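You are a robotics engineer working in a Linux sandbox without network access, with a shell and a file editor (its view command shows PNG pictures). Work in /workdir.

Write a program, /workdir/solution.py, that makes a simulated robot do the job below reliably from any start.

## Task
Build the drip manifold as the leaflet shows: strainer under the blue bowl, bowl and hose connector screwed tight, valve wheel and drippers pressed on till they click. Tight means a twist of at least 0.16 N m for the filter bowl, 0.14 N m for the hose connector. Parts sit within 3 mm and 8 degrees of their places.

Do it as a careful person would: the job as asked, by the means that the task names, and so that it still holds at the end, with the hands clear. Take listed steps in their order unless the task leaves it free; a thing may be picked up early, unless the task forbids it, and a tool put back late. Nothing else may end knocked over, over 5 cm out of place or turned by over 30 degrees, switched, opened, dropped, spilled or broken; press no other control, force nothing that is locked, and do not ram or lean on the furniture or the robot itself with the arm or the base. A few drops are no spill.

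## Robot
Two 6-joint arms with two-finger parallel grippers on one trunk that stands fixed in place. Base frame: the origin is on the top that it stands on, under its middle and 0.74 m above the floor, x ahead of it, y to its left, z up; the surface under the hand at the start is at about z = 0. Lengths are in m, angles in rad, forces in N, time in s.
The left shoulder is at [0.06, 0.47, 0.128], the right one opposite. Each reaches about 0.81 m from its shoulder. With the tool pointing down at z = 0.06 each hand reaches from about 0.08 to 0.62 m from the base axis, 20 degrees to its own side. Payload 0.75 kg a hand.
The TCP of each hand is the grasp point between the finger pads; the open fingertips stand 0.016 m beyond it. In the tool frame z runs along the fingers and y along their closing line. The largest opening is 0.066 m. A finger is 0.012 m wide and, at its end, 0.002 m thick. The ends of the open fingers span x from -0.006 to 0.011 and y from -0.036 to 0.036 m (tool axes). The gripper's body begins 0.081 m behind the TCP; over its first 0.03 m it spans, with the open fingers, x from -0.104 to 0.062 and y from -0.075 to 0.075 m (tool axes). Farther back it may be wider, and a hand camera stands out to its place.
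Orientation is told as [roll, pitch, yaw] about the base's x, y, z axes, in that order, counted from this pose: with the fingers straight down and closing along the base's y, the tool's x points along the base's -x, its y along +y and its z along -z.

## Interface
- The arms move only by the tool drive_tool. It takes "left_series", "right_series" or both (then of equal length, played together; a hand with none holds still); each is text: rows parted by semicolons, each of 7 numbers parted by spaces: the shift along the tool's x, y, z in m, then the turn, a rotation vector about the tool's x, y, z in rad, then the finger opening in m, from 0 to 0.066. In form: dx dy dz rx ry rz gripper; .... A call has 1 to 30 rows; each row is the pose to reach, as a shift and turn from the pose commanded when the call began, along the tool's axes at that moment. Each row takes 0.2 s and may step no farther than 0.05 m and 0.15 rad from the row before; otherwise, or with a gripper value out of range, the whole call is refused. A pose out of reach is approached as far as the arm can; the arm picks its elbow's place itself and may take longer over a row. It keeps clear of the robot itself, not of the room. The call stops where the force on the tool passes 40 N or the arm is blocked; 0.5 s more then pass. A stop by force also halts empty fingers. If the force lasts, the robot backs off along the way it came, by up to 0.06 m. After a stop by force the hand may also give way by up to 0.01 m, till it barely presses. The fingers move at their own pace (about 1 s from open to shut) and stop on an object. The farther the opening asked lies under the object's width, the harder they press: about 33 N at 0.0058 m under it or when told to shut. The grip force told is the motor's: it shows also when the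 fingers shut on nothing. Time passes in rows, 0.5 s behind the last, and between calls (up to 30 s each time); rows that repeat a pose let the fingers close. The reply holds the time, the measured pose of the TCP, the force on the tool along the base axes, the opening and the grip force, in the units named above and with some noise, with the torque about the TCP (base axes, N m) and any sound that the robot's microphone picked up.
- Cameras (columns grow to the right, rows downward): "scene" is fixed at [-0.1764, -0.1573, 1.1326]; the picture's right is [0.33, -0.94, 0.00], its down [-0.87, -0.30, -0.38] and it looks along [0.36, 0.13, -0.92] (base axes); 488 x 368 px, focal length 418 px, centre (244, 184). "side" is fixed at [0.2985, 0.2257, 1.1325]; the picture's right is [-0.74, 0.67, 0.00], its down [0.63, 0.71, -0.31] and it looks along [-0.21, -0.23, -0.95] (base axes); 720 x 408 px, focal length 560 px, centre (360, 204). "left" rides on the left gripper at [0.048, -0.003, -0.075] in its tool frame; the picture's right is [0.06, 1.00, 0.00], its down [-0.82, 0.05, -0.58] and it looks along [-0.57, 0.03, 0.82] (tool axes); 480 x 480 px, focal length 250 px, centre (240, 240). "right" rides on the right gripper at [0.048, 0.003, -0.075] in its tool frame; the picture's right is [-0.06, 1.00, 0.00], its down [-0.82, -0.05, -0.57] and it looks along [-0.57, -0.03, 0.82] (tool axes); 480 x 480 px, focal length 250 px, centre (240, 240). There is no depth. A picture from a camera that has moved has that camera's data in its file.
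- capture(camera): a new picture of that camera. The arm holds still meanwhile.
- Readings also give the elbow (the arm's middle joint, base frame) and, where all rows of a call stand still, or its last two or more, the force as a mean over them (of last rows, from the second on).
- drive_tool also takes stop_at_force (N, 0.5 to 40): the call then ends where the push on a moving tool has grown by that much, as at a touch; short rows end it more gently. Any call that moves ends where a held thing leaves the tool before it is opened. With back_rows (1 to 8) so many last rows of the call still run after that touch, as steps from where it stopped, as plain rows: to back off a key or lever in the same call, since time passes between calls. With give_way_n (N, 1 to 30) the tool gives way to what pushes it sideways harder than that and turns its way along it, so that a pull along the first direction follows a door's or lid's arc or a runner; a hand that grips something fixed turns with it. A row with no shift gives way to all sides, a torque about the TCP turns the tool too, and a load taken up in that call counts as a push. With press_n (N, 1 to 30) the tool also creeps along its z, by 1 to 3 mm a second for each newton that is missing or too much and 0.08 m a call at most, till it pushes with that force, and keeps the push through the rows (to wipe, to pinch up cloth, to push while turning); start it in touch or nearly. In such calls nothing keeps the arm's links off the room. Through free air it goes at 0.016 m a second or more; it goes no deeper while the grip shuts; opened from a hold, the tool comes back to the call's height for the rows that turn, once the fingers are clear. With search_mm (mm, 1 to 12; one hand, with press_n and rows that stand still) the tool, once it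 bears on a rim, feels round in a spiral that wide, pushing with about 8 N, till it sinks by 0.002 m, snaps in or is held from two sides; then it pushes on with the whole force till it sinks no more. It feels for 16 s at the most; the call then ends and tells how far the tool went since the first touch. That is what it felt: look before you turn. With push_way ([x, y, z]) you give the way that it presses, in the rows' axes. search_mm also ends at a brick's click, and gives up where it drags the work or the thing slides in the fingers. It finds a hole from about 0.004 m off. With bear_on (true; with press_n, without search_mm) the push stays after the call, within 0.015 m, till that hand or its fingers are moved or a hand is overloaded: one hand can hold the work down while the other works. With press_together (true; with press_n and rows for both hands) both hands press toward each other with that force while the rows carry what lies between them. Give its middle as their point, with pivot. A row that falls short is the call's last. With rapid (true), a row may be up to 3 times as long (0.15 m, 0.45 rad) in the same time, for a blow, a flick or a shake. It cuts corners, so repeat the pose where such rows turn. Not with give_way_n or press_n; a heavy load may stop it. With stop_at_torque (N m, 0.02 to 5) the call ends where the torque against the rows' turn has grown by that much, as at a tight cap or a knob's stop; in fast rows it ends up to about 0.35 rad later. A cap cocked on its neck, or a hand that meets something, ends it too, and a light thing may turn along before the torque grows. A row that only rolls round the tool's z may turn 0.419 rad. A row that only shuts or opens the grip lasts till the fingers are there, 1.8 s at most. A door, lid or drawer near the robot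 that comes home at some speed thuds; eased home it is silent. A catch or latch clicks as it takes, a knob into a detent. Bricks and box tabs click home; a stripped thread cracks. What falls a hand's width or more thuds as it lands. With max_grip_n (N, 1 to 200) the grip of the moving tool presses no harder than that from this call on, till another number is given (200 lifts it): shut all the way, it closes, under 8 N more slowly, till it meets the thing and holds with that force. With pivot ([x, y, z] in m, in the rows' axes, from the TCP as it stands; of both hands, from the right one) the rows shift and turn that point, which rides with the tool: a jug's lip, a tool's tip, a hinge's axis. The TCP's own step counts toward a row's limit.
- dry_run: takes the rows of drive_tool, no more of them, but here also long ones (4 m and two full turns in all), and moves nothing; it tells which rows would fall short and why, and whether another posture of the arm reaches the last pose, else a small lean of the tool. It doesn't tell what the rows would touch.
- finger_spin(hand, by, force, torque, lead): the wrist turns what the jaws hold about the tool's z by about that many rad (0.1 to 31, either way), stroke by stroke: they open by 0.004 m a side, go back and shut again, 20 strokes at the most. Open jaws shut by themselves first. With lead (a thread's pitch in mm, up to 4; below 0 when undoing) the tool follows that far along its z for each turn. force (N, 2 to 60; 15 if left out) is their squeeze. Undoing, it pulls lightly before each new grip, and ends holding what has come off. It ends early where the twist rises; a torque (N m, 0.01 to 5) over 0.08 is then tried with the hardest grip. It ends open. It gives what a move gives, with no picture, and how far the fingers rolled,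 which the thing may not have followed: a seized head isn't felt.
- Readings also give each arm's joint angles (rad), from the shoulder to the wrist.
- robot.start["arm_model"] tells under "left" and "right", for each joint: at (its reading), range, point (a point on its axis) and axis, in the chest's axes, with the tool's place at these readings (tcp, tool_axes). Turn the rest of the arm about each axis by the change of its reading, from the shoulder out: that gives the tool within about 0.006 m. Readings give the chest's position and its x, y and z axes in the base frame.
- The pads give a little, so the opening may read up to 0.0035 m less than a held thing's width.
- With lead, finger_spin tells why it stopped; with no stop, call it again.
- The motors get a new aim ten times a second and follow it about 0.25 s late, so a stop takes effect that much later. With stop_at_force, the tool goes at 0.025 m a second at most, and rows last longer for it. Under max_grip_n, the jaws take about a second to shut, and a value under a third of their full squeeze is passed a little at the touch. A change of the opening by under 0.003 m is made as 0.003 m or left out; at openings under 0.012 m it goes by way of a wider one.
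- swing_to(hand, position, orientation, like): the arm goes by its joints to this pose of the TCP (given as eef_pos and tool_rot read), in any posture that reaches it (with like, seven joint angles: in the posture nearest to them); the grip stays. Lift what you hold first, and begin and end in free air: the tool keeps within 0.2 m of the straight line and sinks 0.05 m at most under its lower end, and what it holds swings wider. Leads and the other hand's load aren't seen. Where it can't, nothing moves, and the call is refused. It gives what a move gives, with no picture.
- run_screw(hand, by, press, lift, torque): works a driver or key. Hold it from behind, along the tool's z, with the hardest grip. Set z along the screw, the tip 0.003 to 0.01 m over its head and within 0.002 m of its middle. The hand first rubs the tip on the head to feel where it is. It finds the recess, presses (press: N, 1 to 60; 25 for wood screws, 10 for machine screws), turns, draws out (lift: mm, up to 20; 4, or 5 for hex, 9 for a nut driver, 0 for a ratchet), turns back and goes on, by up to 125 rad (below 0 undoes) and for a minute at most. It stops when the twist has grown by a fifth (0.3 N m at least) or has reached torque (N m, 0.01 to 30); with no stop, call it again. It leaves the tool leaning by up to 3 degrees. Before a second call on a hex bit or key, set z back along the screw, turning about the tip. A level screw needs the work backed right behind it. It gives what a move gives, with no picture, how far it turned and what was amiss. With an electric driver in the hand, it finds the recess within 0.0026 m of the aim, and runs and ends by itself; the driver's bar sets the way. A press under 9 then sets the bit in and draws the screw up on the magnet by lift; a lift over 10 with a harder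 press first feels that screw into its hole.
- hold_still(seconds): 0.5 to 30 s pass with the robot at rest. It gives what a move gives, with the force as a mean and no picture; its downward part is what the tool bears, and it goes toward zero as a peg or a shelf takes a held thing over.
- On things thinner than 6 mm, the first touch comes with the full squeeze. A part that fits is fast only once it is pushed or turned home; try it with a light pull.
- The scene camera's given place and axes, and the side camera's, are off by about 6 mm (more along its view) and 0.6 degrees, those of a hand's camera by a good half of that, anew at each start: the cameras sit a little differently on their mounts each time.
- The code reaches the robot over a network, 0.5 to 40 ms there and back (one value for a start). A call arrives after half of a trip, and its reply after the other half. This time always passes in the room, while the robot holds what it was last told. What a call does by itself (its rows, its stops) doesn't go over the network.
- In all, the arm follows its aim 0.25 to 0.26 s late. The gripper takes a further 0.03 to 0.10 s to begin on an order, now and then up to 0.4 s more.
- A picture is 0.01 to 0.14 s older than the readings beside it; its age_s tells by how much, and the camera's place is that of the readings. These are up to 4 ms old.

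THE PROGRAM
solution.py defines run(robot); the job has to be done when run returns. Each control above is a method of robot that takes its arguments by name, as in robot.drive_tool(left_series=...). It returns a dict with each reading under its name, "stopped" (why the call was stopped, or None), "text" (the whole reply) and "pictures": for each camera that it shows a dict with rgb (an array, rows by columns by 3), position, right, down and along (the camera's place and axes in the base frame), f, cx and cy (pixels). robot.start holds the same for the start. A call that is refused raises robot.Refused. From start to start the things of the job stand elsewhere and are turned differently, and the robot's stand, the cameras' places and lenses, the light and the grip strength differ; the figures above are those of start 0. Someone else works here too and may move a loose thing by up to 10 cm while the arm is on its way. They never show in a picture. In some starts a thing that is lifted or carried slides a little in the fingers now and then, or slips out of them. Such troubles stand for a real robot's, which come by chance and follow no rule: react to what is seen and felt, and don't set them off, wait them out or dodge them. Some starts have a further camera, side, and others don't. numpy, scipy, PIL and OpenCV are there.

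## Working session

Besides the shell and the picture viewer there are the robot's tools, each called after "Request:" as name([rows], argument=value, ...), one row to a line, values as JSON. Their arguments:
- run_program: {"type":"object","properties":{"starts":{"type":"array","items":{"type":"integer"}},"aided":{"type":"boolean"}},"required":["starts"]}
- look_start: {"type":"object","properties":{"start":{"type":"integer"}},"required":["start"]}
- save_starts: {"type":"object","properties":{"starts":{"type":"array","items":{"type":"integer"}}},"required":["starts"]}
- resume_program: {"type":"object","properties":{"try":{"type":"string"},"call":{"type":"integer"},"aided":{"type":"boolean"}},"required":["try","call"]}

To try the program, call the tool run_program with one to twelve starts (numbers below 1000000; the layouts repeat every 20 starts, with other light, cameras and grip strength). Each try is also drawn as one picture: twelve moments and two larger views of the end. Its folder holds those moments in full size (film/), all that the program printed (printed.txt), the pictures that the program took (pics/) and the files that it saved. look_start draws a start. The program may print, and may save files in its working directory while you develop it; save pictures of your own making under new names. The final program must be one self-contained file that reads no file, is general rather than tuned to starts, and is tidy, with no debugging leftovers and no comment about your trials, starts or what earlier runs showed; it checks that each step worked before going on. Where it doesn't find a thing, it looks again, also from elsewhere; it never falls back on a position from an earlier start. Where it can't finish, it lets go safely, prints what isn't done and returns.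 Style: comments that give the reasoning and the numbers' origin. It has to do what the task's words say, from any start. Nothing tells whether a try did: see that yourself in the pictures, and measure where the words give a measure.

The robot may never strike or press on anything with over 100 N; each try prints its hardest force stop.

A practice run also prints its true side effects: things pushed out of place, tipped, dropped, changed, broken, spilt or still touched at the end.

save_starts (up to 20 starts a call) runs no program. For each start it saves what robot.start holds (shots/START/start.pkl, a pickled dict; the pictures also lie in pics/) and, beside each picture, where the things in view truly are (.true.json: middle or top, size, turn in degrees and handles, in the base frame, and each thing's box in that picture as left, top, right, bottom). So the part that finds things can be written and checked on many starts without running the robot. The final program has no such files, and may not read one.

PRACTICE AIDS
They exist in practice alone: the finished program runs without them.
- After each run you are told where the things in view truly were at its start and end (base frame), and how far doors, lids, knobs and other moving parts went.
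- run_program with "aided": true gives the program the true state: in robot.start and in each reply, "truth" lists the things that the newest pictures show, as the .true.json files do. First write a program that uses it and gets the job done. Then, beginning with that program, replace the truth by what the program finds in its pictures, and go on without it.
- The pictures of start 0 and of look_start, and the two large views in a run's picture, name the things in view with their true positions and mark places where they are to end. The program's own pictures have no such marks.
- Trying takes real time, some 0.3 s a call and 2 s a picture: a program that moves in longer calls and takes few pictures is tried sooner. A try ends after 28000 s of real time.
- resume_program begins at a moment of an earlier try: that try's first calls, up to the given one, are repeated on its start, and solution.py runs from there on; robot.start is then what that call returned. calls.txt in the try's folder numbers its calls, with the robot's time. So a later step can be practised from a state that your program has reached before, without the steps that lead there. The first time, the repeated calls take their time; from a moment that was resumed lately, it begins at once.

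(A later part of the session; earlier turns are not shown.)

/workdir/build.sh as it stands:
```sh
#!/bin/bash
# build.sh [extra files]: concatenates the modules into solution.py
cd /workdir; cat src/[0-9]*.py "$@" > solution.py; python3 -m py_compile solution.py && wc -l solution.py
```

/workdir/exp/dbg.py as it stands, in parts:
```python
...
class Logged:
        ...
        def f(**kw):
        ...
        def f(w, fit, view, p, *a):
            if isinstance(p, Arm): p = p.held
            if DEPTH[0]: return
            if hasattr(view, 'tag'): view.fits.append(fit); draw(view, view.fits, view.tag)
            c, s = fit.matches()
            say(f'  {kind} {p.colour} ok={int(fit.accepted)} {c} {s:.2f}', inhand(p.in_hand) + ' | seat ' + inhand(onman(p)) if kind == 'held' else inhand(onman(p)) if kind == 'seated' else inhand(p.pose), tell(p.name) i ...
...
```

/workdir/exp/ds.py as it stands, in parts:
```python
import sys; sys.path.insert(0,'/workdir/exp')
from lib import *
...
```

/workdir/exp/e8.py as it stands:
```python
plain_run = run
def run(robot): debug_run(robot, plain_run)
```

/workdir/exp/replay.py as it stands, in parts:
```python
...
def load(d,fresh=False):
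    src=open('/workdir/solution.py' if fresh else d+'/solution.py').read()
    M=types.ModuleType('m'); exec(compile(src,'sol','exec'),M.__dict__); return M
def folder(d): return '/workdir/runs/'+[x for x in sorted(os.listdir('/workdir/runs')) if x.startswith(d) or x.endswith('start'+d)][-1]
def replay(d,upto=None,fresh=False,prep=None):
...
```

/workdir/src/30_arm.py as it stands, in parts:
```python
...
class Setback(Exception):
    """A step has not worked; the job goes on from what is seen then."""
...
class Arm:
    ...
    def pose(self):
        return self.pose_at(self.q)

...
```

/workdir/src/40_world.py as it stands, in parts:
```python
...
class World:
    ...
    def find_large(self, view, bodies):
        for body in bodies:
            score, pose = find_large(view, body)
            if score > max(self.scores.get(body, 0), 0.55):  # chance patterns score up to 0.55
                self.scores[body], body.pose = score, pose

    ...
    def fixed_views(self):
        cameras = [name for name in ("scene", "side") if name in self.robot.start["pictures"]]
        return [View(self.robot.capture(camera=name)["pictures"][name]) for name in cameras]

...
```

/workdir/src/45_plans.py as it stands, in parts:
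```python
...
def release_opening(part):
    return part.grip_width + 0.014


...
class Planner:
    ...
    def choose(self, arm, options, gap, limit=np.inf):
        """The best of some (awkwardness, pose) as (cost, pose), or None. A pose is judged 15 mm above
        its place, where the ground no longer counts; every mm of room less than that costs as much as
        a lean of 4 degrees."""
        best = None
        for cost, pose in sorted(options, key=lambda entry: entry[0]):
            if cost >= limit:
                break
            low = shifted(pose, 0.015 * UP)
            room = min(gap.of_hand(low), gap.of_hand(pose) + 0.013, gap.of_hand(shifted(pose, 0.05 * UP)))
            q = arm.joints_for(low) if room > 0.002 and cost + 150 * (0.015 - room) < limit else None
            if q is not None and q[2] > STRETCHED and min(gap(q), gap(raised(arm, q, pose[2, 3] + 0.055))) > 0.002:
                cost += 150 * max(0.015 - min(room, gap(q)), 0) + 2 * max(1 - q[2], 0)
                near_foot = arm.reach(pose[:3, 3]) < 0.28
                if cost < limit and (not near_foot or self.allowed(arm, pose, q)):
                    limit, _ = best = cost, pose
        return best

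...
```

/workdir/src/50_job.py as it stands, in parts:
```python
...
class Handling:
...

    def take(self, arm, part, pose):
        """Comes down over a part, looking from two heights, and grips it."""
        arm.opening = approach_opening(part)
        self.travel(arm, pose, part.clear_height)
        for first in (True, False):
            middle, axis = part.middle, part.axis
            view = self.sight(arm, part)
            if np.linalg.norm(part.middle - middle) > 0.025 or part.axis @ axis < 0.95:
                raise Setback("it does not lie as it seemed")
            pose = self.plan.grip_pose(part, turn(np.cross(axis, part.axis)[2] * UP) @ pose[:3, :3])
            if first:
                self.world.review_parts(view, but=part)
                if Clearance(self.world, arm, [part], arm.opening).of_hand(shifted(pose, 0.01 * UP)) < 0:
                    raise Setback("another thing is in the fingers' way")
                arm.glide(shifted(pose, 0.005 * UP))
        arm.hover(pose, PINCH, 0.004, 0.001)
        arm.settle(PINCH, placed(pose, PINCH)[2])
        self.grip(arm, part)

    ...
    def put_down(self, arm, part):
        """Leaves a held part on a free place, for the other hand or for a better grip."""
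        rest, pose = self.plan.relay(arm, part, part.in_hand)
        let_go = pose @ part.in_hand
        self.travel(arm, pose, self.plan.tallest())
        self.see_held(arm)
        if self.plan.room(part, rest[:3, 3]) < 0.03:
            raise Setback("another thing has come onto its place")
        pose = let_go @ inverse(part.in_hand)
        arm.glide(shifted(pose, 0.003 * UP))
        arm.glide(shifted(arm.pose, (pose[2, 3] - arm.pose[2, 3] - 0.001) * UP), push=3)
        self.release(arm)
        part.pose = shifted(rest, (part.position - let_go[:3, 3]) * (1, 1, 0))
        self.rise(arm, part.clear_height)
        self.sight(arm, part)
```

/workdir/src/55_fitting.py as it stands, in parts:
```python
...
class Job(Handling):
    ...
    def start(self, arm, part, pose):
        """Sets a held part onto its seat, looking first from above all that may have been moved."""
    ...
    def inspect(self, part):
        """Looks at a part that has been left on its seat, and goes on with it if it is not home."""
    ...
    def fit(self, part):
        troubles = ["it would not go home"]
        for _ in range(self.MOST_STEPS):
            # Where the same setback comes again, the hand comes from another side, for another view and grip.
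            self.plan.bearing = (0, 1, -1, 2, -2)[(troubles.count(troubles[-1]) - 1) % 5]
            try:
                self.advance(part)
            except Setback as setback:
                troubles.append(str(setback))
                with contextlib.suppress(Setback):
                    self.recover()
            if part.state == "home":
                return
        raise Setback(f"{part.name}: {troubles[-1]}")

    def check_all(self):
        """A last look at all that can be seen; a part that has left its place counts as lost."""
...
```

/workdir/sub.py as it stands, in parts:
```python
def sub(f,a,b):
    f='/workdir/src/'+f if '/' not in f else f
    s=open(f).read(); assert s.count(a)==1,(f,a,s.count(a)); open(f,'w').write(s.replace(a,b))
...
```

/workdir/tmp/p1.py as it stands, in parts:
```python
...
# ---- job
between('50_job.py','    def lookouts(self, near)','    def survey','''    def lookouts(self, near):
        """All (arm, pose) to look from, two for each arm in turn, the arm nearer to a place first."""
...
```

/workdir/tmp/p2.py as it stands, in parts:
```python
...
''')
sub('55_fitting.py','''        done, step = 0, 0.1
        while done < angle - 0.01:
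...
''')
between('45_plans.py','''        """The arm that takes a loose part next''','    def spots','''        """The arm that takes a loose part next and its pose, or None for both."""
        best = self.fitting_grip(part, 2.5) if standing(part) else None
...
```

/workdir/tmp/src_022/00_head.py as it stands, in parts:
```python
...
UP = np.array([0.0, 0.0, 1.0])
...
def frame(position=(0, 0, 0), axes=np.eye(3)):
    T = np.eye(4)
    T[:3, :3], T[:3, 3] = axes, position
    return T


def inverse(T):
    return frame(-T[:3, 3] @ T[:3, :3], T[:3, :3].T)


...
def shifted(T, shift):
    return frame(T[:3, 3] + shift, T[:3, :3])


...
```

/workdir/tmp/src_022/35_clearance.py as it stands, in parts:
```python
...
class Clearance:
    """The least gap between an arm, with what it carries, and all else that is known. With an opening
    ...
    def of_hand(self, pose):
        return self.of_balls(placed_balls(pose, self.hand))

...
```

Request:
run_program(starts=[300,303,317,441], aided=true)

```text
start 300: the program ran to its end; ended at 2953 s after 1195 calls; force stops 2, the hardest at 53 N; side effects: drip knob on the floor; picture: runs/024_start300/film.png
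truly, at the start (base frame, m): drip manifold middle [0.16, -0.173, 0.04], turned -98.0 degrees; strainer middle [0.146, 0.213, 0.037], turned 86.0 degrees; filter bowl middle [0.151, 0.287, 0.041], turned 86.0 degrees; hose connector middle [0.14, 0.138, 0.03], turned 86.0 degrees; valve wheel middle [0.056, 0.104, 0.018], turned 86.0 degrees; red dripper middle [0.071, 0.308, 0.022], turned 86.0 degrees; green dripper middle [0.063, 0.209, 0.022], turned 86.0 degrees; green dripper middle [0.06, 0.159, 0.022], turned 86.0 degrees; red dripper middle [0.067, 0.259, 0.022], turned 86.0 degrees; manifold leaflet middle [0.469, -0.148, 0.133], turned -95.0 degrees; scrap tray middle [0.23, -0.717, 0.013], turned -89.0 degrees; fittings board middle [0.103, 0.201, 0.005], turned -94.0 degrees
truly, at the end (base frame, m): drip manifold middle [0.16, -0.173, 0.04], turned -98.0 degrees; strainer middle [0.173, -0.084, 0.096], turned 71.0 degrees; filter bowl middle [0.173, -0.084, 0.109], turned 174.0 degrees; hose connector middle [0.182, -0.019, 0.095], turned 86.0 degrees; red dripper middle [0.071, 0.308, 0.022], turned 86.0 degrees; green dripper middle [0.15, -0.245, 0.077], turned -37.0 degrees; green dripper middle [0.06, 0.158, 0.022], turned 86.0 degrees; red dripper middle [0.067, 0.258, 0.022], turned 86.0 degrees; manifold leaflet middle [0.472, -0.151, 0.133], turned -95.0 degrees; fittings board middle [0.103, 0.2, 0.005], turned -94.0 degrees
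yellow ok; white FAILED valve wheel: it is not to be seen; green ok; orange ok; blue ok; calls 1187 real 3312 setbacks 37

start 303: the program ran to its end; ended at 526 s after 373 calls; force stops 0; side effects: none; picture: runs/024_start303/film.png
truly, at the start (base frame, m): drip manifold middle [0.159, -0.134, 0.04], turned -90.0 degrees; strainer middle [0.142, 0.243, 0.037], turned 97.0 degrees; filter bowl middle [0.133, 0.317, 0.041], turned 97.0 degrees; hose connector middle [0.151, 0.168, 0.03], turned 97.0 degrees; valve wheel middle [0.074, 0.119, 0.018], turned 97.0 degrees; red dripper middle [0.05, 0.323, 0.022], turned 97.0 degrees; green dripper middle [0.062, 0.224, 0.022], turned 97.0 degrees; green dripper middle [0.067, 0.174, 0.022], turned 97.0 degrees; red dripper middle [0.056, 0.273, 0.022], turned 97.0 degrees; manifold leaflet middle [0.457, 0.078, 0.133], turned -63.0 degrees; fittings board middle [0.102, 0.223, 0.005], turned -83.0 degrees
truly, at the end (base frame, m): drip manifold middle [0.159, -0.134, 0.04], turned -90.0 degrees; strainer middle [0.16, -0.044, 0.096], turned -90.0 degrees; filter bowl middle [0.16, -0.044, 0.109], turned -130.0 degrees; hose connector middle [0.16, 0.021, 0.095], turned 89.0 degrees; valve wheel middle [0.159, -0.112, 0.077], turned -138.0 degrees; red dripper middle [0.05, 0.323, 0.022], turned 97.0 degrees; green dripper middle [0.062, 0.224, 0.022], turned 97.0 degrees; green dripper middle [0.159, -0.207, 0.077], turned -9.0 degrees; red dripper middle [0.056, 0.273, 0.022], turned 97.0 degrees; fittings board middle [0.102, 0.223, 0.005], turned -83.0 degrees; manifold leaflet middle [0.457, 0.078, 0.133], turned -63.0 degrees; scrap tray middle [0.305, -0.678, 0.013],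 turned -84.0 degrees
yellow ok; white ok; green ok; orange ok; blue ok; calls 372 real 758 setbacks 7

start 317: the program ran to its end; ended at 764 s after 457 calls; force stops 0; side effects: none; picture: runs/024_start317/film.png
truly, at the start (base frame, m): drip manifold middle [0.152, -0.148, 0.04], turned -93.0 degrees; strainer middle [0.175, 0.248, 0.037], turned 90.0 degrees; filter bowl middle [0.175, 0.323, 0.041], turned 90.0 degrees; hose connector middle [0.174, 0.173, 0.03], turned 90.0 degrees; valve wheel middle [0.092, 0.133, 0.018], turned 90.0 degrees; red dripper middle [0.094, 0.338, 0.022], turned 90.0 degrees; green dripper middle [0.093, 0.238, 0.022], turned 90.0 degrees; green dripper middle [0.092, 0.188, 0.022], turned 90.0 degrees; red dripper middle [0.093, 0.288, 0.022], turned 90.0 degrees; scrap tray middle [0.266, -0.685, 0.013], turned -90.0 degrees; fittings board middle [0.133, 0.233, 0.005], turned -90.0 degrees; manifold leaflet middle [0.382, -0.088, 0.133], turned -87.0 degrees
truly, at the end (base frame, m): drip manifold middle [0.152, -0.148, 0.04], turned -93.0 degrees; strainer middle [0.157, -0.058, 0.096], turned 50.0 degrees; filter bowl middle [0.073, 0.019, 0.023], turned -161.0 degrees; hose connector middle [0.16, 0.007, 0.095], turned -171.0 degrees; valve wheel middle [0.153, -0.126, 0.077], turned 79.0 degrees; red dripper middle [0.093, 0.338, 0.022], turned 90.0 degrees; green dripper middle [0.148, -0.221, 0.077], turned 42.0 degrees; green dripper middle [0.092, 0.188, 0.022], turned 90.0 degrees; red dripper middle [0.093, 0.288, 0.022], turned 90.0 degrees; fittings board middle [0.133, 0.233, 0.005], turned -90.0 degrees; manifold leaflet middle [0.382, -0.088, 0.133], turned -87.0 degrees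; scrap tray middle [0.266, -0.685, 0.013], turned -90.0 degrees
yellow ok; white ok; green ok; orange ok; blue FAILED filter bowl: no hand can get at it; calls 444 real 1009 setbacks 21

start 441: the program ran to its end; ended at 494 s after 365 calls; force stops 0; side effects: none; picture: runs/024_start441/film.png
truly, at the start (base frame, m): drip manifold middle [0.146, -0.149, 0.04], turned -89.0 degrees; strainer middle [0.095, 0.235, 0.037], turned 89.0 degrees; filter bowl middle [0.097, 0.31, 0.041], turned 89.0 degrees; hose connector middle [0.094, 0.16, 0.03], turned 89.0 degrees; valve wheel middle [0.011, 0.121, 0.018], turned 89.0 degrees; red dripper middle [0.015, 0.326, 0.022], turned 89.0 degrees; green dripper middle [0.013, 0.226, 0.022], turned 89.0 degrees; green dripper middle [0.012, 0.176, 0.022], turned 89.0 degrees; red dripper middle [0.014, 0.276, 0.022], turned 89.0 degrees; manifold leaflet middle [0.342, 0.018, 0.133], turned -88.0 degrees; fittings board middle [0.053, 0.221, 0.005], turned -91.0 degrees
truly, at the end (base frame, m): drip manifold middle [0.146, -0.149, 0.04], turned -89.0 degrees; strainer middle [0.145, -0.059, 0.096], turned 94.0 degrees; filter bowl middle [0.144, -0.059, 0.109], turned -31.0 degrees; hose connector middle [0.143, 0.006, 0.095], turned 106.0 degrees; valve wheel middle [0.146, -0.127, 0.077], turned 51.0 degrees; red dripper middle [0.015, 0.326, 0.022], turned 89.0 degrees; green dripper middle [0.148, -0.222, 0.077], turned 95.0 degrees; green dripper middle [0.012, 0.176, 0.022], turned 89.0 degrees; red dripper middle [0.014, 0.276, 0.022], turned 89.0 degrees; fittings board middle [0.053, 0.221, 0.005], turned -91.0 degrees; manifold leaflet middle [0.342, 0.018, 0.133],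 turned -88.0 degrees; scrap tray middle [0.296, -0.681, 0.013], turned -85.0 degrees
yellow ok; white ok; green ok; orange ok; blue ok; calls 359 real 714 setbacks 6
```

```bash
cd /workdir && grep -n '!!' runs/024_start300/log.txt | grep -v "snap\|thud" | cut -c1-220 | head; grep -n "DROP" runs/024_start300/log.txt; n=$(grep -n 'force on the tool\|passed' runs/024_start300/log.txt | head -1 | cut -d: -f1); echo $n; python3 - <<'E'
import pickle
for d in ('023_start300','024_start300'):
    L=pickle.load(open(f'runs/{d}/log.pkl','rb')); last=None
    for i,(n,k,o) in enumerate(L):
        for t in o.get('truth') or []:
            if 'leaflet' in t['name'] and t['centre']!=last: last=t['centre']; print(d,i,n,last,o['left_eef_pos'],o['right_eef_pos'])
E
grep "SETBACK" runs/024_start300/log.txt | cut -c1-140 | uniq -f1 -c | head -30; head -12 runs/024_start303/log.txt | cut -c1-150
```

```text
50:  40    !! stopped in row 2 (left hand): the force on the tool passed its limit at 44 N (the readings are from after the stop); the commanded pose is now the measured one
60:  48    !! stopped in row 2 (left hand): the force on the tool passed its limit at 53 N (the readings are from after the stop); the commanded pose is now the measured one
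33:  27   ## DROP [149.2 191.3 134.4]
130: 125   ## DROP [154.7 -85.1 171. ]
1297: 998   ## DROP [ 59.3 195.2  89.3]
1407:1104   ## DROP [139.9 139.5  87.9]
1453:1152   ## DROP [304.    5.7  68.2]
50
023_start300 0 start [0.469, -0.148, 0.133] [0.3513, 0.4011, 0.2789] [0.3954, -0.4702, 0.2034]
023_start300 471 drive_tool [0.471, -0.151, 0.133] [0.3149, 0.0061, 0.0739] [0.2852, -0.3637, 0.3029]
023_start300 472 drive_tool [0.472, -0.152, 0.133] [0.3136, 0.0054, 0.0701] [0.2852, -0.3637, 0.3029]
024_start300 0 start [0.469, -0.148, 0.133] [0.3513, 0.4011, 0.2789] [0.3954, -0.4702, 0.2034]
024_start300 1157 drive_tool [0.471, -0.151, 0.133] [0.3147, 0.0086, 0.0712] [0.2822, -0.3589, 0.2989]
024_start300 1158 drive_tool [0.472, -0.151, 0.133] [0.3148, 0.0083, 0.0699] [0.2822, -0.3589, 0.2989]
      1   27   ** SETBACK dropped
      1   40   ** SETBACK stopped in row 2 (left hand): the force on the tool passed its limit at 44 N (the readings are from after the stop); the c
      1   48   ** SETBACK stopped in row 2 (left hand): the force on the tool passed its limit at 53 N (the readings are from after the stop); the c
      1   51   ** SETBACK it does not lie as it seemed
      1  125   ** SETBACK dropped
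     26  160   ** SETBACK it is not to be seen
      1  998   ** SETBACK dropped
      1 1006   ** SETBACK it does not lie as it seemed
      2 1035   ** SETBACK the place is out of reach
      2 1104   ** SETBACK dropped
   2   large {'manifold': 0.82, 'board': 0.87, 'leaflet': 0.62}
   2   large {'manifold': 0.82, 'board': 0.87, 'leaflet': 0.66}
   5   go l [280.  358.5 299.5] yaw -34 lean 0
   6   go r [ 280.5 -358.9  296.6] yaw 34 lean 1
   8   large {'manifold': 0.82, 'board': 0.87, 'leaflet': 0.76}
   8   large {'manifold': 0.82, 'board': 0.87, 'leaflet': 0.76}
   9   go r [ 171.5 -248.8  290.4] yaw 89 lean 22
  10  look r loc=1 [(640, 0.88), (115, 0.94)] bias [ 0. -0. -0.] man [ 163.5 -134.3] -90.4 t=13
  10   leaflet (array([377.8,  41.6,   0. ]), np.float64(-62.9)) 0.004
  11   go r [ 279.9 -361.   301.1] yaw 35 lean 0
  12   go l [109.3 250.  290.1] yaw -88 lean 23
  13  look l loc=1 [(305, 0.79), (194, 0.99)] bias [ 0.1  0.  -0.2] man [ 161.5 -133.2] -89.8 t=21
```

```bash
cd /workdir && sed -n 33,80p runs/024_start300/log.txt | grep -v "find red\|find green\|leaflet\|find white\|find orange" | cut -c1-190; sed -n 1453,1480p runs/024_start300/log.txt | grep -v "find red\|find green\|leaflet\|find white" | cut -c1-190 | head -16; python3 - <<'E'
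import cv2,glob,numpy as np
fs=[f for f in sorted(glob.glob('runs/024_start300/d*.jpg')) if 30<int(f[-8:-4])<56][:6]+[f for f in sorted(glob.glob('runs/024_start300/d*.jpg')) if 1152<int(f[-8:-4])][:2]
print([f[-8:-4] for f in fs])
T=[cv2.resize(cv2.imread(f),(380,380)) for f in fs]
while len(T)<8: T.append(0*T[0])
cv2.imwrite('view/a.png',np.vstack([np.hstack(T[:4]),np.hstack(T[4:])]))
E
```

```text
  27   ## DROP [149.2 191.3 134.4]
  27   ** SETBACK dropped
  28   jaws 0 -> 0.0 5.6
  29   jaws 36 -> 36.0 0.2
  30 == strainer loose
  31   go l [149.1 251.  291.8] yaw -89 lean 22
  32  look l loc=1 [(266, 0.84), (176, 1.0)] bias [-0.   0.  -0.1] man [ 160.  -174.2] -98.0 t=51
  32   find yellow 9 foot [123.4 185.5  20.7] axis [-57.3  -1.3] up -0.03 
  32 == strainer loose
  34   go l [ 71.1 183.7  74.5] yaw -179 lean 34
  35  look l loc=1 [(0, 0.0), (103, 1.0)] bias [ 0.  0. -0.] man [ 159.8 -173.7] -97.9 t=58
  35   resting yellow ok=1 206 0.93 foot [122.3 186.3  20.2] axis [-57.3  -1.2] 
  35   find yellow 0.056 foot [122.2 186.2  20.1] axis [-57.3  -1.2] up -0.01 [([0.095, 0.185, 0.02], 90, 91.0, [0.005, 0.035])]
  37  look l loc=0 [(0, 0.0), (28, 1.0)] bias [0. 0. 0.] man [ 159.8 -173.7] -97.9 t=60
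  37   resting yellow ok=1 191 0.88 foot [122.  186.1  20.2] axis [-57.3  -0.9] 
  37   find yellow 0.056 foot [122.  186.1  20.2] axis [-57.3  -0.9] up -0.00 [([0.095, 0.185, 0.02], 90, 91.0, [0.005, 0.035])]
  40    !! stopped in row 2 (left hand): the force on the tool passed its limit at 44 N (the readings are from after the stop); the commanded pose is now the measured one
  40   ** SETBACK stopped in row 2 (left hand): the force on the tool passed its limit at 44 N (the readings are from after the stop); the commanded pose is now the measured one
  41 == strainer loose
  42   go l [ 71.6 184.7  75.5] yaw -179 lean 34
  43  look l loc=1 [(0, 0.0), (105, 1.0)] bias [-0.   0.  -0.1] man [ 159.7 -173.7] -97.9 t=67
  43   resting yellow ok=1 207 0.92 foot [122.  186.1  20.2] axis [-57.3  -1.2] 
  43   find yellow 0.056 foot [122.  186.1  20.2] axis [-57.3  -1.2] up -0.00 [([0.095, 0.185, 0.02], 90, 91.0, [0.005, 0.035])]
  45  look l loc=1 [(0, 0.0), (34, 1.0)] bias [-0.1 -0.   0. ] man [ 159.7 -173.7] -97.9 t=68
  45   resting yellow ok=1 188 0.87 foot [122.1 186.   20.2] axis [-57.3  -1. ] 
  45   find yellow 0.056 foot [122.2 186.   20.2] axis [-57.3  -1. ] up -0.01 [([0.095, 0.185, 0.02], 90, 91.0, [0.005, 0.035])]
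  48    !! stopped in row 2 (left hand): the force on the tool passed its limit at 53 N (the readings are from after the stop); the commanded pose is now the measured one
  48   ** SETBACK stopped in row 2 (left hand): the force on the tool passed its limit at 53 N (the readings are from after the stop); the commanded pose is now the measured one
  49 == strainer loose
  50   go l [ 69.9 186.1  75.1] yaw -179 lean 39
  51  look l loc=1 [(0, 0.0), (109, 1.0)] bias [ 0.1  0.1 -0.1] man [ 159.6 -173.6] -97.8 t=75
  51   resting yellow ok=1 199 0.87 foot [122.1 186.   20.2] axis [-57.3  -1.2] 
  51   find yellow 0.056 foot [ 67.3 184.9  20.1] axis [57.3  1.1] up -0.01 [([0.095, 0.184, 0.02], 90, 91.0, [0.005, 0.035])]
  51   ** SETBACK it does not lie as it seemed
  52 == strainer loose
  55   go l [111.  183.7  79.3] yaw 1 lean 0
  56  look l loc=1 [(0, 0.0), (52, 1.0)] bias [-0.   0.  -0.1] man [ 159.6 -173.7] -97.8 t=88
  56   resting yellow ok=1 220 0.97 foot [ 66.8 184.9  20.8] axis [57.3  1.1] 
  56   find yellow 0.056 foot [ 66.8 184.9  20.9] axis [57.3  1.1] up -0.03 [([0.095, 0.184, 0.02], 90, 91.0, [0.005, 0.035])]
  58  look l loc=0 [(0, 0.0), (25, 1.0)] bias [0. 0. 0.] man [ 159.6 -173.7] -97.8 t=91
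  58   resting yellow ok=1 212 0.96 foot [ 66.6 185.   20.9] axis [57.3  1.1] 
  58   find yellow 0.056 foot [ 66.6 185.   21. ] axis [57.3  1.2] up -0.02 [([0.095, 0.184, 0.02], 90, 91.0, [0.005, 0.035])]
  59   hover 0.62
  61   jaws 0 -> 21.1 9.3
  61   gripped foot [44.2  0.   9.5] axis [-57.3   0. ]
  62 == strainer held
  65   go l [297.2   2.2 129.4] yaw -60 lean -78
1152   ## DROP [304.    5.7  68.2]
1152   ** SETBACK dropped
1153   jaws 0 -> 41.3 33.1
1154 == filter bowl held
1155   go l [303.2   7.5  99.4] yaw 30 lean 17
1156  look l loc=0 [(0, 0.0), (17, 0.74)] bias [0. 0. 0.] man [ 159.4 -172.2] -98.0 t=2912
1156   held blue ok=1 74 0.87 foot [-23.6   0.   61.2] axis [32.6 -0. ] | seat foot [-110.4  121.7  -33. ] axis [ 10.7 -14.1] [([0.295, 0.0, 0.063], 0, 168.0, [0.031, 0.095])]
1158   push 3 foot [300.3   4.8   4.8] axis [-0.3  0.3] F [ 0.9  1.7 13.2] tw 0.23 roll 1.220 lag -9 w 41.3
1159   jaws 57 -> 57.4 0.0
1161  look l loc=1 [(57, 0.61), (60, 0.98)] bias [-0.  -0.1  0. ] man [ 159.4 -172.2] -98.0 t=2919
1161   resting blue ok=1 101 0.78 foot [286.   -3.6   0. ] axis [0. 0.] 
1161 == filter bowl loose
1162   go l [282.7 359.1 303.8] yaw -34 lean -1
1163   go r [286.5  -3.7 111.3] yaw 60 lean 0
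1164  look r loc=0 [(28, 0.57), (7, 0.29)] bias [0. 0. 0.] man [ 159.4 -172.2] -98.0 t=2928
1164   resting blue ok=1 101 0.74 foot [284.6  -5.   -0.1] axis [0. 0.] 
['0032', '0035', '0037', '0043', '0045', '0051', '1156', '1161']
```

View /workdir/view/a.png

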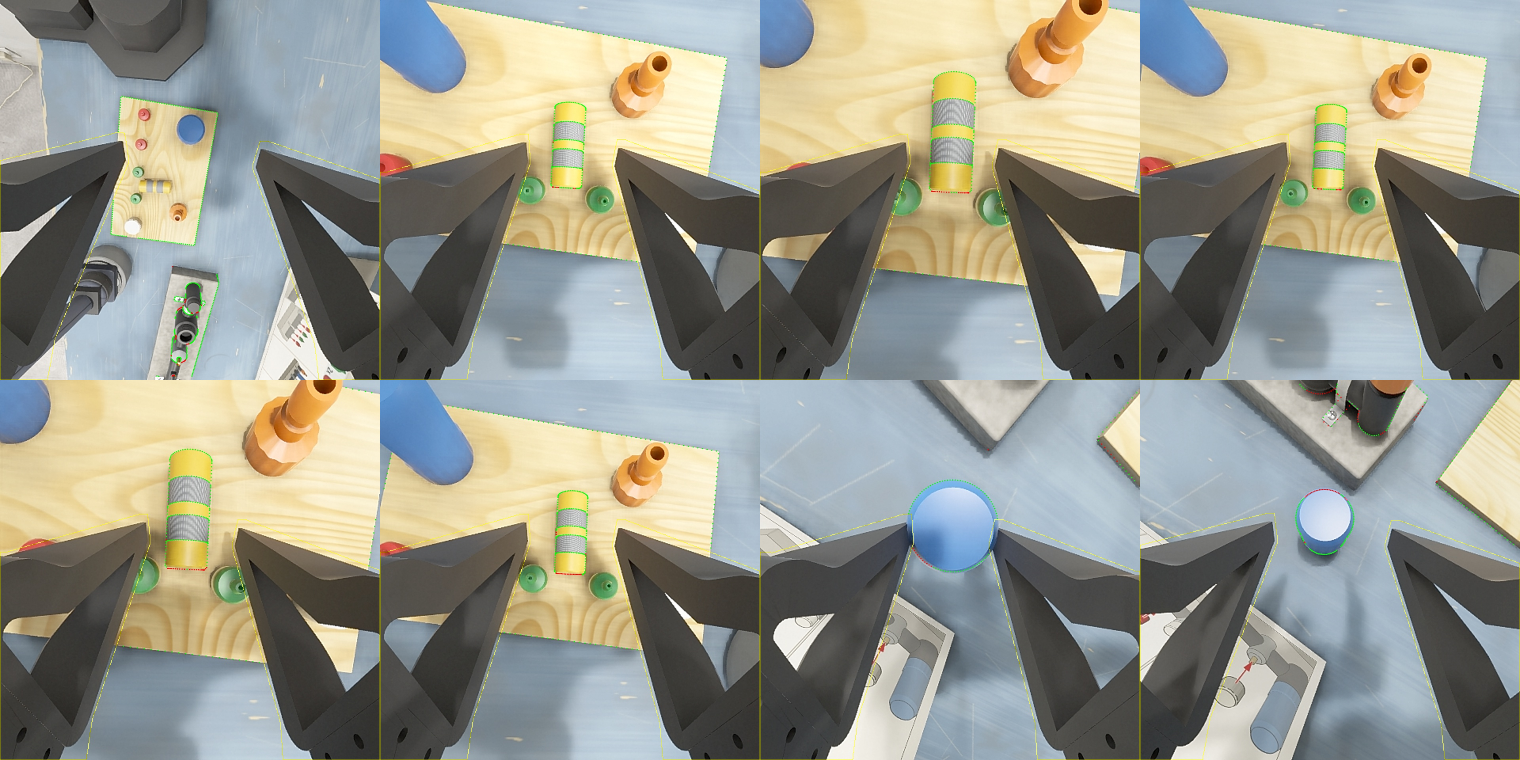

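```bash
cd /workdir && nproc && cat > exp/gaps.py <<'E'
import sys; sys.path.insert(0,'/workdir/exp')
import os; os.environ['OMP_NUM_THREADS']='1'; os.environ['OPENBLAS_NUM_THREADS']='1'
from replay import *
import numpy as np, io, contextlib, inspect
from multiprocessing import Pool
def one(d):
    out=[]
    def prep(M,r):
        old=M.Planner.choose
        def choose(s,arm,options,gap,limit=np.inf):
            b=old(s,arm,options,gap,limit)
            if b:
                f=inspect.stack()[1]; out.append((round(gap.of_hand(b[1])*1000,1),f.function,f.frame.f_locals['part'].colour,r.i))
            return b
        M.Planner.choose=choose
    try: M,j,r=replay(d,prep=prep); n=(r.i,len(r.log))
    except AssertionError as e: n=str(e)
    return d,n,[(float(a),*b) for a,*b in sorted(out)[:5]]
with Pool(4) as p:
    for x in p.imap(one,sorted(x for x in os.listdir('/workdir/runs') if x.startswith(sys.argv[1]))[:8]): print(*x,flush=True)
E
timeout 560 python3 exp/gaps.py 021
```

```text
2
021_start1003 (577, 579) [(2.8, 'placing', 'red', 529), (2.8, 'placing', 'red', 529), (2.8, 'placing', 'red', 529), (2.8, 'placing', 'red', 529), (2.8, 'placing', 'red', 529)]
021_start1005 (619, 621) [(2.0, 'placing', 'green', 470), (2.3, 'placing', 'green', 470), (2.5, 'placing', 'green', 411), (2.6, 'placing', 'green', 411), (2.7, 'placing', 'red', 519)]
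021_start1006 (607, 609) [(3.0, 'grip', 'red', 542), (3.2, 'grip', 'red', 481), (3.6, 'placing', 'green', 439), (3.7, 'placing', 'red', 553), (3.7, 'placing', 'red', 553)]
021_start1007 (605, 607) [(1.9, 'placing', 'green', 440), (1.9, 'placing', 'green', 440), (1.9, 'placing', 'green', 440), (1.9, 'placing', 'green', 440), (1.9, 'placing', 'green', 440)]
021_start1008 (678, 680) [(2.2, 'placing', 'green', 467), (2.5, 'placing', 'blue', 71), (2.7, 'placing', 'green', 467), (2.8, 'placing', 'green', 467), (2.9, 'placing', 'green', 409)]
021_start1009 (630, 632) [(-0.3, 'grip', 'white', 367), (2.8, 'placing', 'red', 528), (3.2, 'grip', 'red', 575), (3.2, 'grip', 'red', 582), (3.5, 'grip', 'red', 516)]
021_start1011 (650, 652) [(2.3, 'placing', 'red', 533), (2.7, 'placing', 'red', 597), (2.7, 'placing', 'red', 597), (2.7, 'placing', 'red', 597), (2.7, 'placing', 'red', 597)]
021_start1012 (634, 636) [(2.2, 'placing', 'green', 465), (2.5, 'placing', 'red', 523), (2.6, 'placing', 'green', 413), (3.3, 'grip', 'red', 567), (3.6, 'placing', 'green', 465)]
```

```bash
cd /workdir && python3 - <<'E'
from sub import *
sub('45_plans.py','''        """The best of some (awkwardness, pose) as (cost, pose), or None. A pose is judged 15 mm above
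        its place, where the ground no longer counts; every mm of room less than that costs as much as
        a lean of 4 degrees."""''','''        """The best of some (awkwardness, pose) as (cost, pose), or None. A pose that touches nothing is
        judged 15 mm above its place, where the ground no longer counts; every mm of room less than that
        costs as much as a lean of 4 degrees."""''')
sub('45_plans.py','''            low = shifted(pose, 0.015 * UP)
            room = min(gap.of_hand(low), gap.of_hand(pose) + 0.013, gap.of_hand(shifted(pose, 0.05 * UP)))
''','''            low, least = shifted(pose, 0.015 * UP), gap.of_hand(pose)
            if least < 0:
                continue
            room = min(gap.of_hand(low), least + 0.013, gap.of_hand(shifted(pose, 0.05 * UP)))
''')
sub('50_job.py','''                if Clearance(self.world, arm, [part], arm.opening).of_hand(shifted(pose, 0.01 * UP)) < 0:
                    raise Setback("another thing is in the fingers' way")
''','''                self.check_room(arm, part, pose, arm.opening)
''')
sub('50_job.py','''    def take(self''','''    def check_room(self, arm, part, pose, opening):
        """A closer look may have shifted a planned pose, or the things round it; 2 mm are the model's margin."""
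        if Clearance(self.world, arm, [part], opening).of_hand(pose) < -0.002:
            raise Setback("another thing is in the hand's way")

    def take(self''')
sub('50_job.py','''        pose = let_go @ inverse(part.in_hand)
''','''        pose = let_go @ inverse(part.in_hand)
        self.check_room(arm, part, pose, release_opening(part))
''')
sub('55_fitting.py','''            if part.state == "home":
                return
''','''            if part.state == "home":
                return
            if part.pose is None and self.searched.get(part, 0) > 30:  # three times from every place
                break
''')
E
./build.sh; ls exp/v1.py exp/f*.py | tr '\n' ' '; grep -l find_large exp/*.py
```

```text
2164 solution.py
exp/f1.py exp/f2.py exp/f3.py exp/f4.py exp/f5.py exp/fing0.py exp/fing1.py exp/v1.py exp/dbg.py
exp/lib.py
exp/t3.py
exp/t5.py
exp/t7.py
```

Request:
save_starts(starts=[7000,7001,7002,7003,7004,7005,7006,7007,7008,7009,7010,7011,7012,7013,7014,7015,7016,7017,7018,7019])

```text
shots/7000: start.pkl, pics/000_scene.true.json, pics/000_right.true.json, pics/000_left.true.json, pics/000_side.true.json
shots/7001: start.pkl, pics/000_scene.true.json, pics/000_right.true.json, pics/000_left.true.json, pics/000_side.true.json
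shots/7002: start.pkl, pics/000_scene.true.json, pics/000_right.true.json, pics/000_left.true.json, pics/000_side.true.json
shots/7003: start.pkl, pics/000_scene.true.json, pics/000_right.true.json, pics/000_left.true.json, pics/000_side.true.json
shots/7004: start.pkl, pics/000_scene.true.json, pics/000_right.true.json, pics/000_left.true.json, pics/000_side.true.json
shots/7005: start.pkl, pics/000_scene.true.json, pics/000_right.true.json, pics/000_left.true.json, pics/000_side.true.json
shots/7006: start.pkl, pics/000_scene.true.json, pics/000_right.true.json, pics/000_left.true.json, pics/000_side.true.json
shots/7007: start.pkl, pics/000_scene.true.json, pics/000_right.true.json, pics/000_left.true.json, pics/000_side.true.json
shots/7008: start.pkl, pics/000_scene.true.json, pics/000_right.true.json, pics/000_left.true.json, pics/000_side.true.json
shots/7009: start.pkl, pics/000_scene.true.json, pics/000_right.true.json, pics/000_left.true.json, pics/000_side.true.json
shots/7010: start.pkl, pics/000_scene.true.json, pics/000_right.true.json, pics/000_left.true.json, pics/000_side.true.json
shots/7011: start.pkl, pics/000_scene.true.json, pics/000_right.true.json, pics/000_left.true.json, pics/000_side.true.json
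shots/7012: start.pkl, pics/000_scene.true.json, pics/000_right.true.json, pics/000_left.true.json, pics/000_side.true.json
shots/7013: start.pkl, pics/000_scene.true.json, pics/000_right.true.json, pics/000_left.true.json, pics/000_side.true.json
shots/7014: start.pkl, pics/000_scene.true.json, pics/000_right.true.json, pics/000_left.true.json, pics/000_side.true.json
shots/7015: start.pkl, pics/000_scene.true.json, pics/000_right.true.json, pics/000_left.true.json, pics/000_side.true.json
shots/7016: start.pkl, pics/000_scene.true.json, pics/000_right.true.json, pics/000_left.true.json, pics/000_side.true.json
shots/7017: start.pkl, pics/000_scene.true.json, pics/000_right.true.json, pics/000_left.true.json, pics/000_side.true.json
shots/7018: start.pkl, pics/000_scene.true.json, pics/000_right.true.json, pics/000_left.true.json, pics/000_side.true.json
shots/7019: start.pkl, pics/000_scene.true.json, pics/000_right.true.json, pics/000_left.true.json, pics/000_side.true.json
```

Request:
save_starts(starts=[8100,8101,8102,8103,8104,8105,8106,8107,8108,8109,8110,8111,8112,8113,8114,8115,8116,8117,8118,8119])

```text
shots/8100: start.pkl, pics/000_scene.true.json, pics/000_right.true.json, pics/000_left.true.json, pics/000_side.true.json
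shots/8101: start.pkl, pics/000_scene.true.json, pics/000_right.true.json, pics/000_left.true.json, pics/000_side.true.json
shots/8102: start.pkl, pics/000_scene.true.json, pics/000_right.true.json, pics/000_left.true.json, pics/000_side.true.json
shots/8103: start.pkl, pics/000_scene.true.json, pics/000_right.true.json, pics/000_left.true.json, pics/000_side.true.json
shots/8104: start.pkl, pics/000_scene.true.json, pics/000_right.true.json, pics/000_left.true.json, pics/000_side.true.json
shots/8105: start.pkl, pics/000_scene.true.json, pics/000_right.true.json, pics/000_left.true.json, pics/000_side.true.json
shots/8106: start.pkl, pics/000_scene.true.json, pics/000_right.true.json, pics/000_left.true.json, pics/000_side.true.json
shots/8107: start.pkl, pics/000_scene.true.json, pics/000_right.true.json, pics/000_left.true.json, pics/000_side.true.json
shots/8108: start.pkl, pics/000_scene.true.json, pics/000_right.true.json, pics/000_left.true.json, pics/000_side.true.json
shots/8109: start.pkl, pics/000_scene.true.json, pics/000_right.true.json, pics/000_left.true.json, pics/000_side.true.json
shots/8110: start.pkl, pics/000_scene.true.json, pics/000_right.true.json, pics/000_left.true.json, pics/000_side.true.json
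shots/8111: start.pkl, pics/000_scene.true.json, pics/000_right.true.json, pics/000_left.true.json, pics/000_side.true.json
shots/8112: start.pkl, pics/000_scene.true.json, pics/000_right.true.json, pics/000_left.true.json, pics/000_side.true.json
shots/8113: start.pkl, pics/000_scene.true.json, pics/000_right.true.json, pics/000_left.true.json, pics/000_side.true.json
shots/8114: start.pkl, pics/000_scene.true.json, pics/000_right.true.json, pics/000_left.true.json, pics/000_side.true.json
shots/8115: start.pkl, pics/000_scene.true.json, pics/000_right.true.json, pics/000_left.true.json, pics/000_side.true.json
shots/8116: start.pkl, pics/000_scene.true.json, pics/000_right.true.json, pics/000_left.true.json, pics/000_side.true.json
shots/8117: start.pkl, pics/000_scene.true.json, pics/000_right.true.json, pics/000_left.true.json, pics/000_side.true.json
shots/8118: start.pkl, pics/000_scene.true.json, pics/000_right.true.json, pics/000_left.true.json, pics/000_side.true.json
shots/8119: start.pkl, pics/000_scene.true.json, pics/000_right.true.json, pics/000_left.true.json, pics/000_side.true.json
```

```bash
cd /workdir && cat > exp/scan.py <<'E'
import sys,glob,pickle,json,numpy as np
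sys.path.insert(0,'/workdir'); import solution as S
class R:
    class Refused(Exception): pass
    def __init__(s,st): s.start=st
    def capture(s,camera): return s.start
for d in sorted(glob.glob('/workdir/shots/'+sys.argv[1])):
    st=pickle.load(open(d+'/start.pkl','rb')); T={}
    for f in glob.glob(d+'/pics/*.true.json'):
        J=json.load(open(f))
        for t in (J if isinstance(J,list) else J.get('things',[])): T[t['name']]=t
    j=S.Job(R(st)); w=j.world
    for v in w.fixed_views(): w.find_large(v,[*w.fixtures,w.leaflet])
    s=''; odd=False
    for b,n in ((w.manifold,'drip manifold'),(w.board,'fittings board'),(w.leaflet,'manifold leaflet')):
        e=None if b.pose is None or n not in T else round(1000*np.linalg.norm((b.pose@S.inverse(b.rest))[:2,3]-T[n]['centre'][:2]))
        s+=f' {w.scores.get(b,0):.2f}/{e}'; odd|= w.scores.get(b,0)<0.6 or (e or 0)>25
    q=[round(a.q[2],2) for a in w.arms]; z=[round(a.pose[2,3],2) for a in w.arms]
    if odd or min(q)<1.2 or min(z)<0.19: print(d.split('/')[-1],'side' in st['pictures'],s,*q,st['left_eef_pos'],st['right_eef_pos'],flush=True)
E
timeout 570 python3 exp/scan.py '[78]???'
```

```text
7005 True  0.83/25 0.80/26 0.94/35 1.66 1.73 [0.3537, 0.3957, 0.2607] [0.3952, -0.4697, 0.2038]
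7012 True  0.82/23 0.90/None 0.57/None 1.73 1.41 [0.3958, 0.4704, 0.2034] [0.3073, -0.4314, 0.3572]
7013 True  0.85/7 0.83/3 0.59/4 1.4 0.26 [0.2871, 0.3052, 0.3409] [0.2902, 0.001, 0.2256]
8101 True  0.66/11 0.63/None 0.00/None 1.58 1.73 [0.3272, 0.4737, 0.3101] [0.395, -0.4703, 0.2043]
8116 True  0.78/2 0.91/None 0.00/None 1.41 1.59 [0.3965, 0.469, 0.294] [0.3395, -0.463, 0.2981]
8117 True  0.73/12 0.84/17 0.75/12 1.7 0.24 [0.3083, 0.3231, 0.2631] [0.2905, 0.0012, 0.2265]
```

```bash
cd /workdir && ./build.sh exp/dbg.py exp/e8.py
```

```text
2267 solution.py
```

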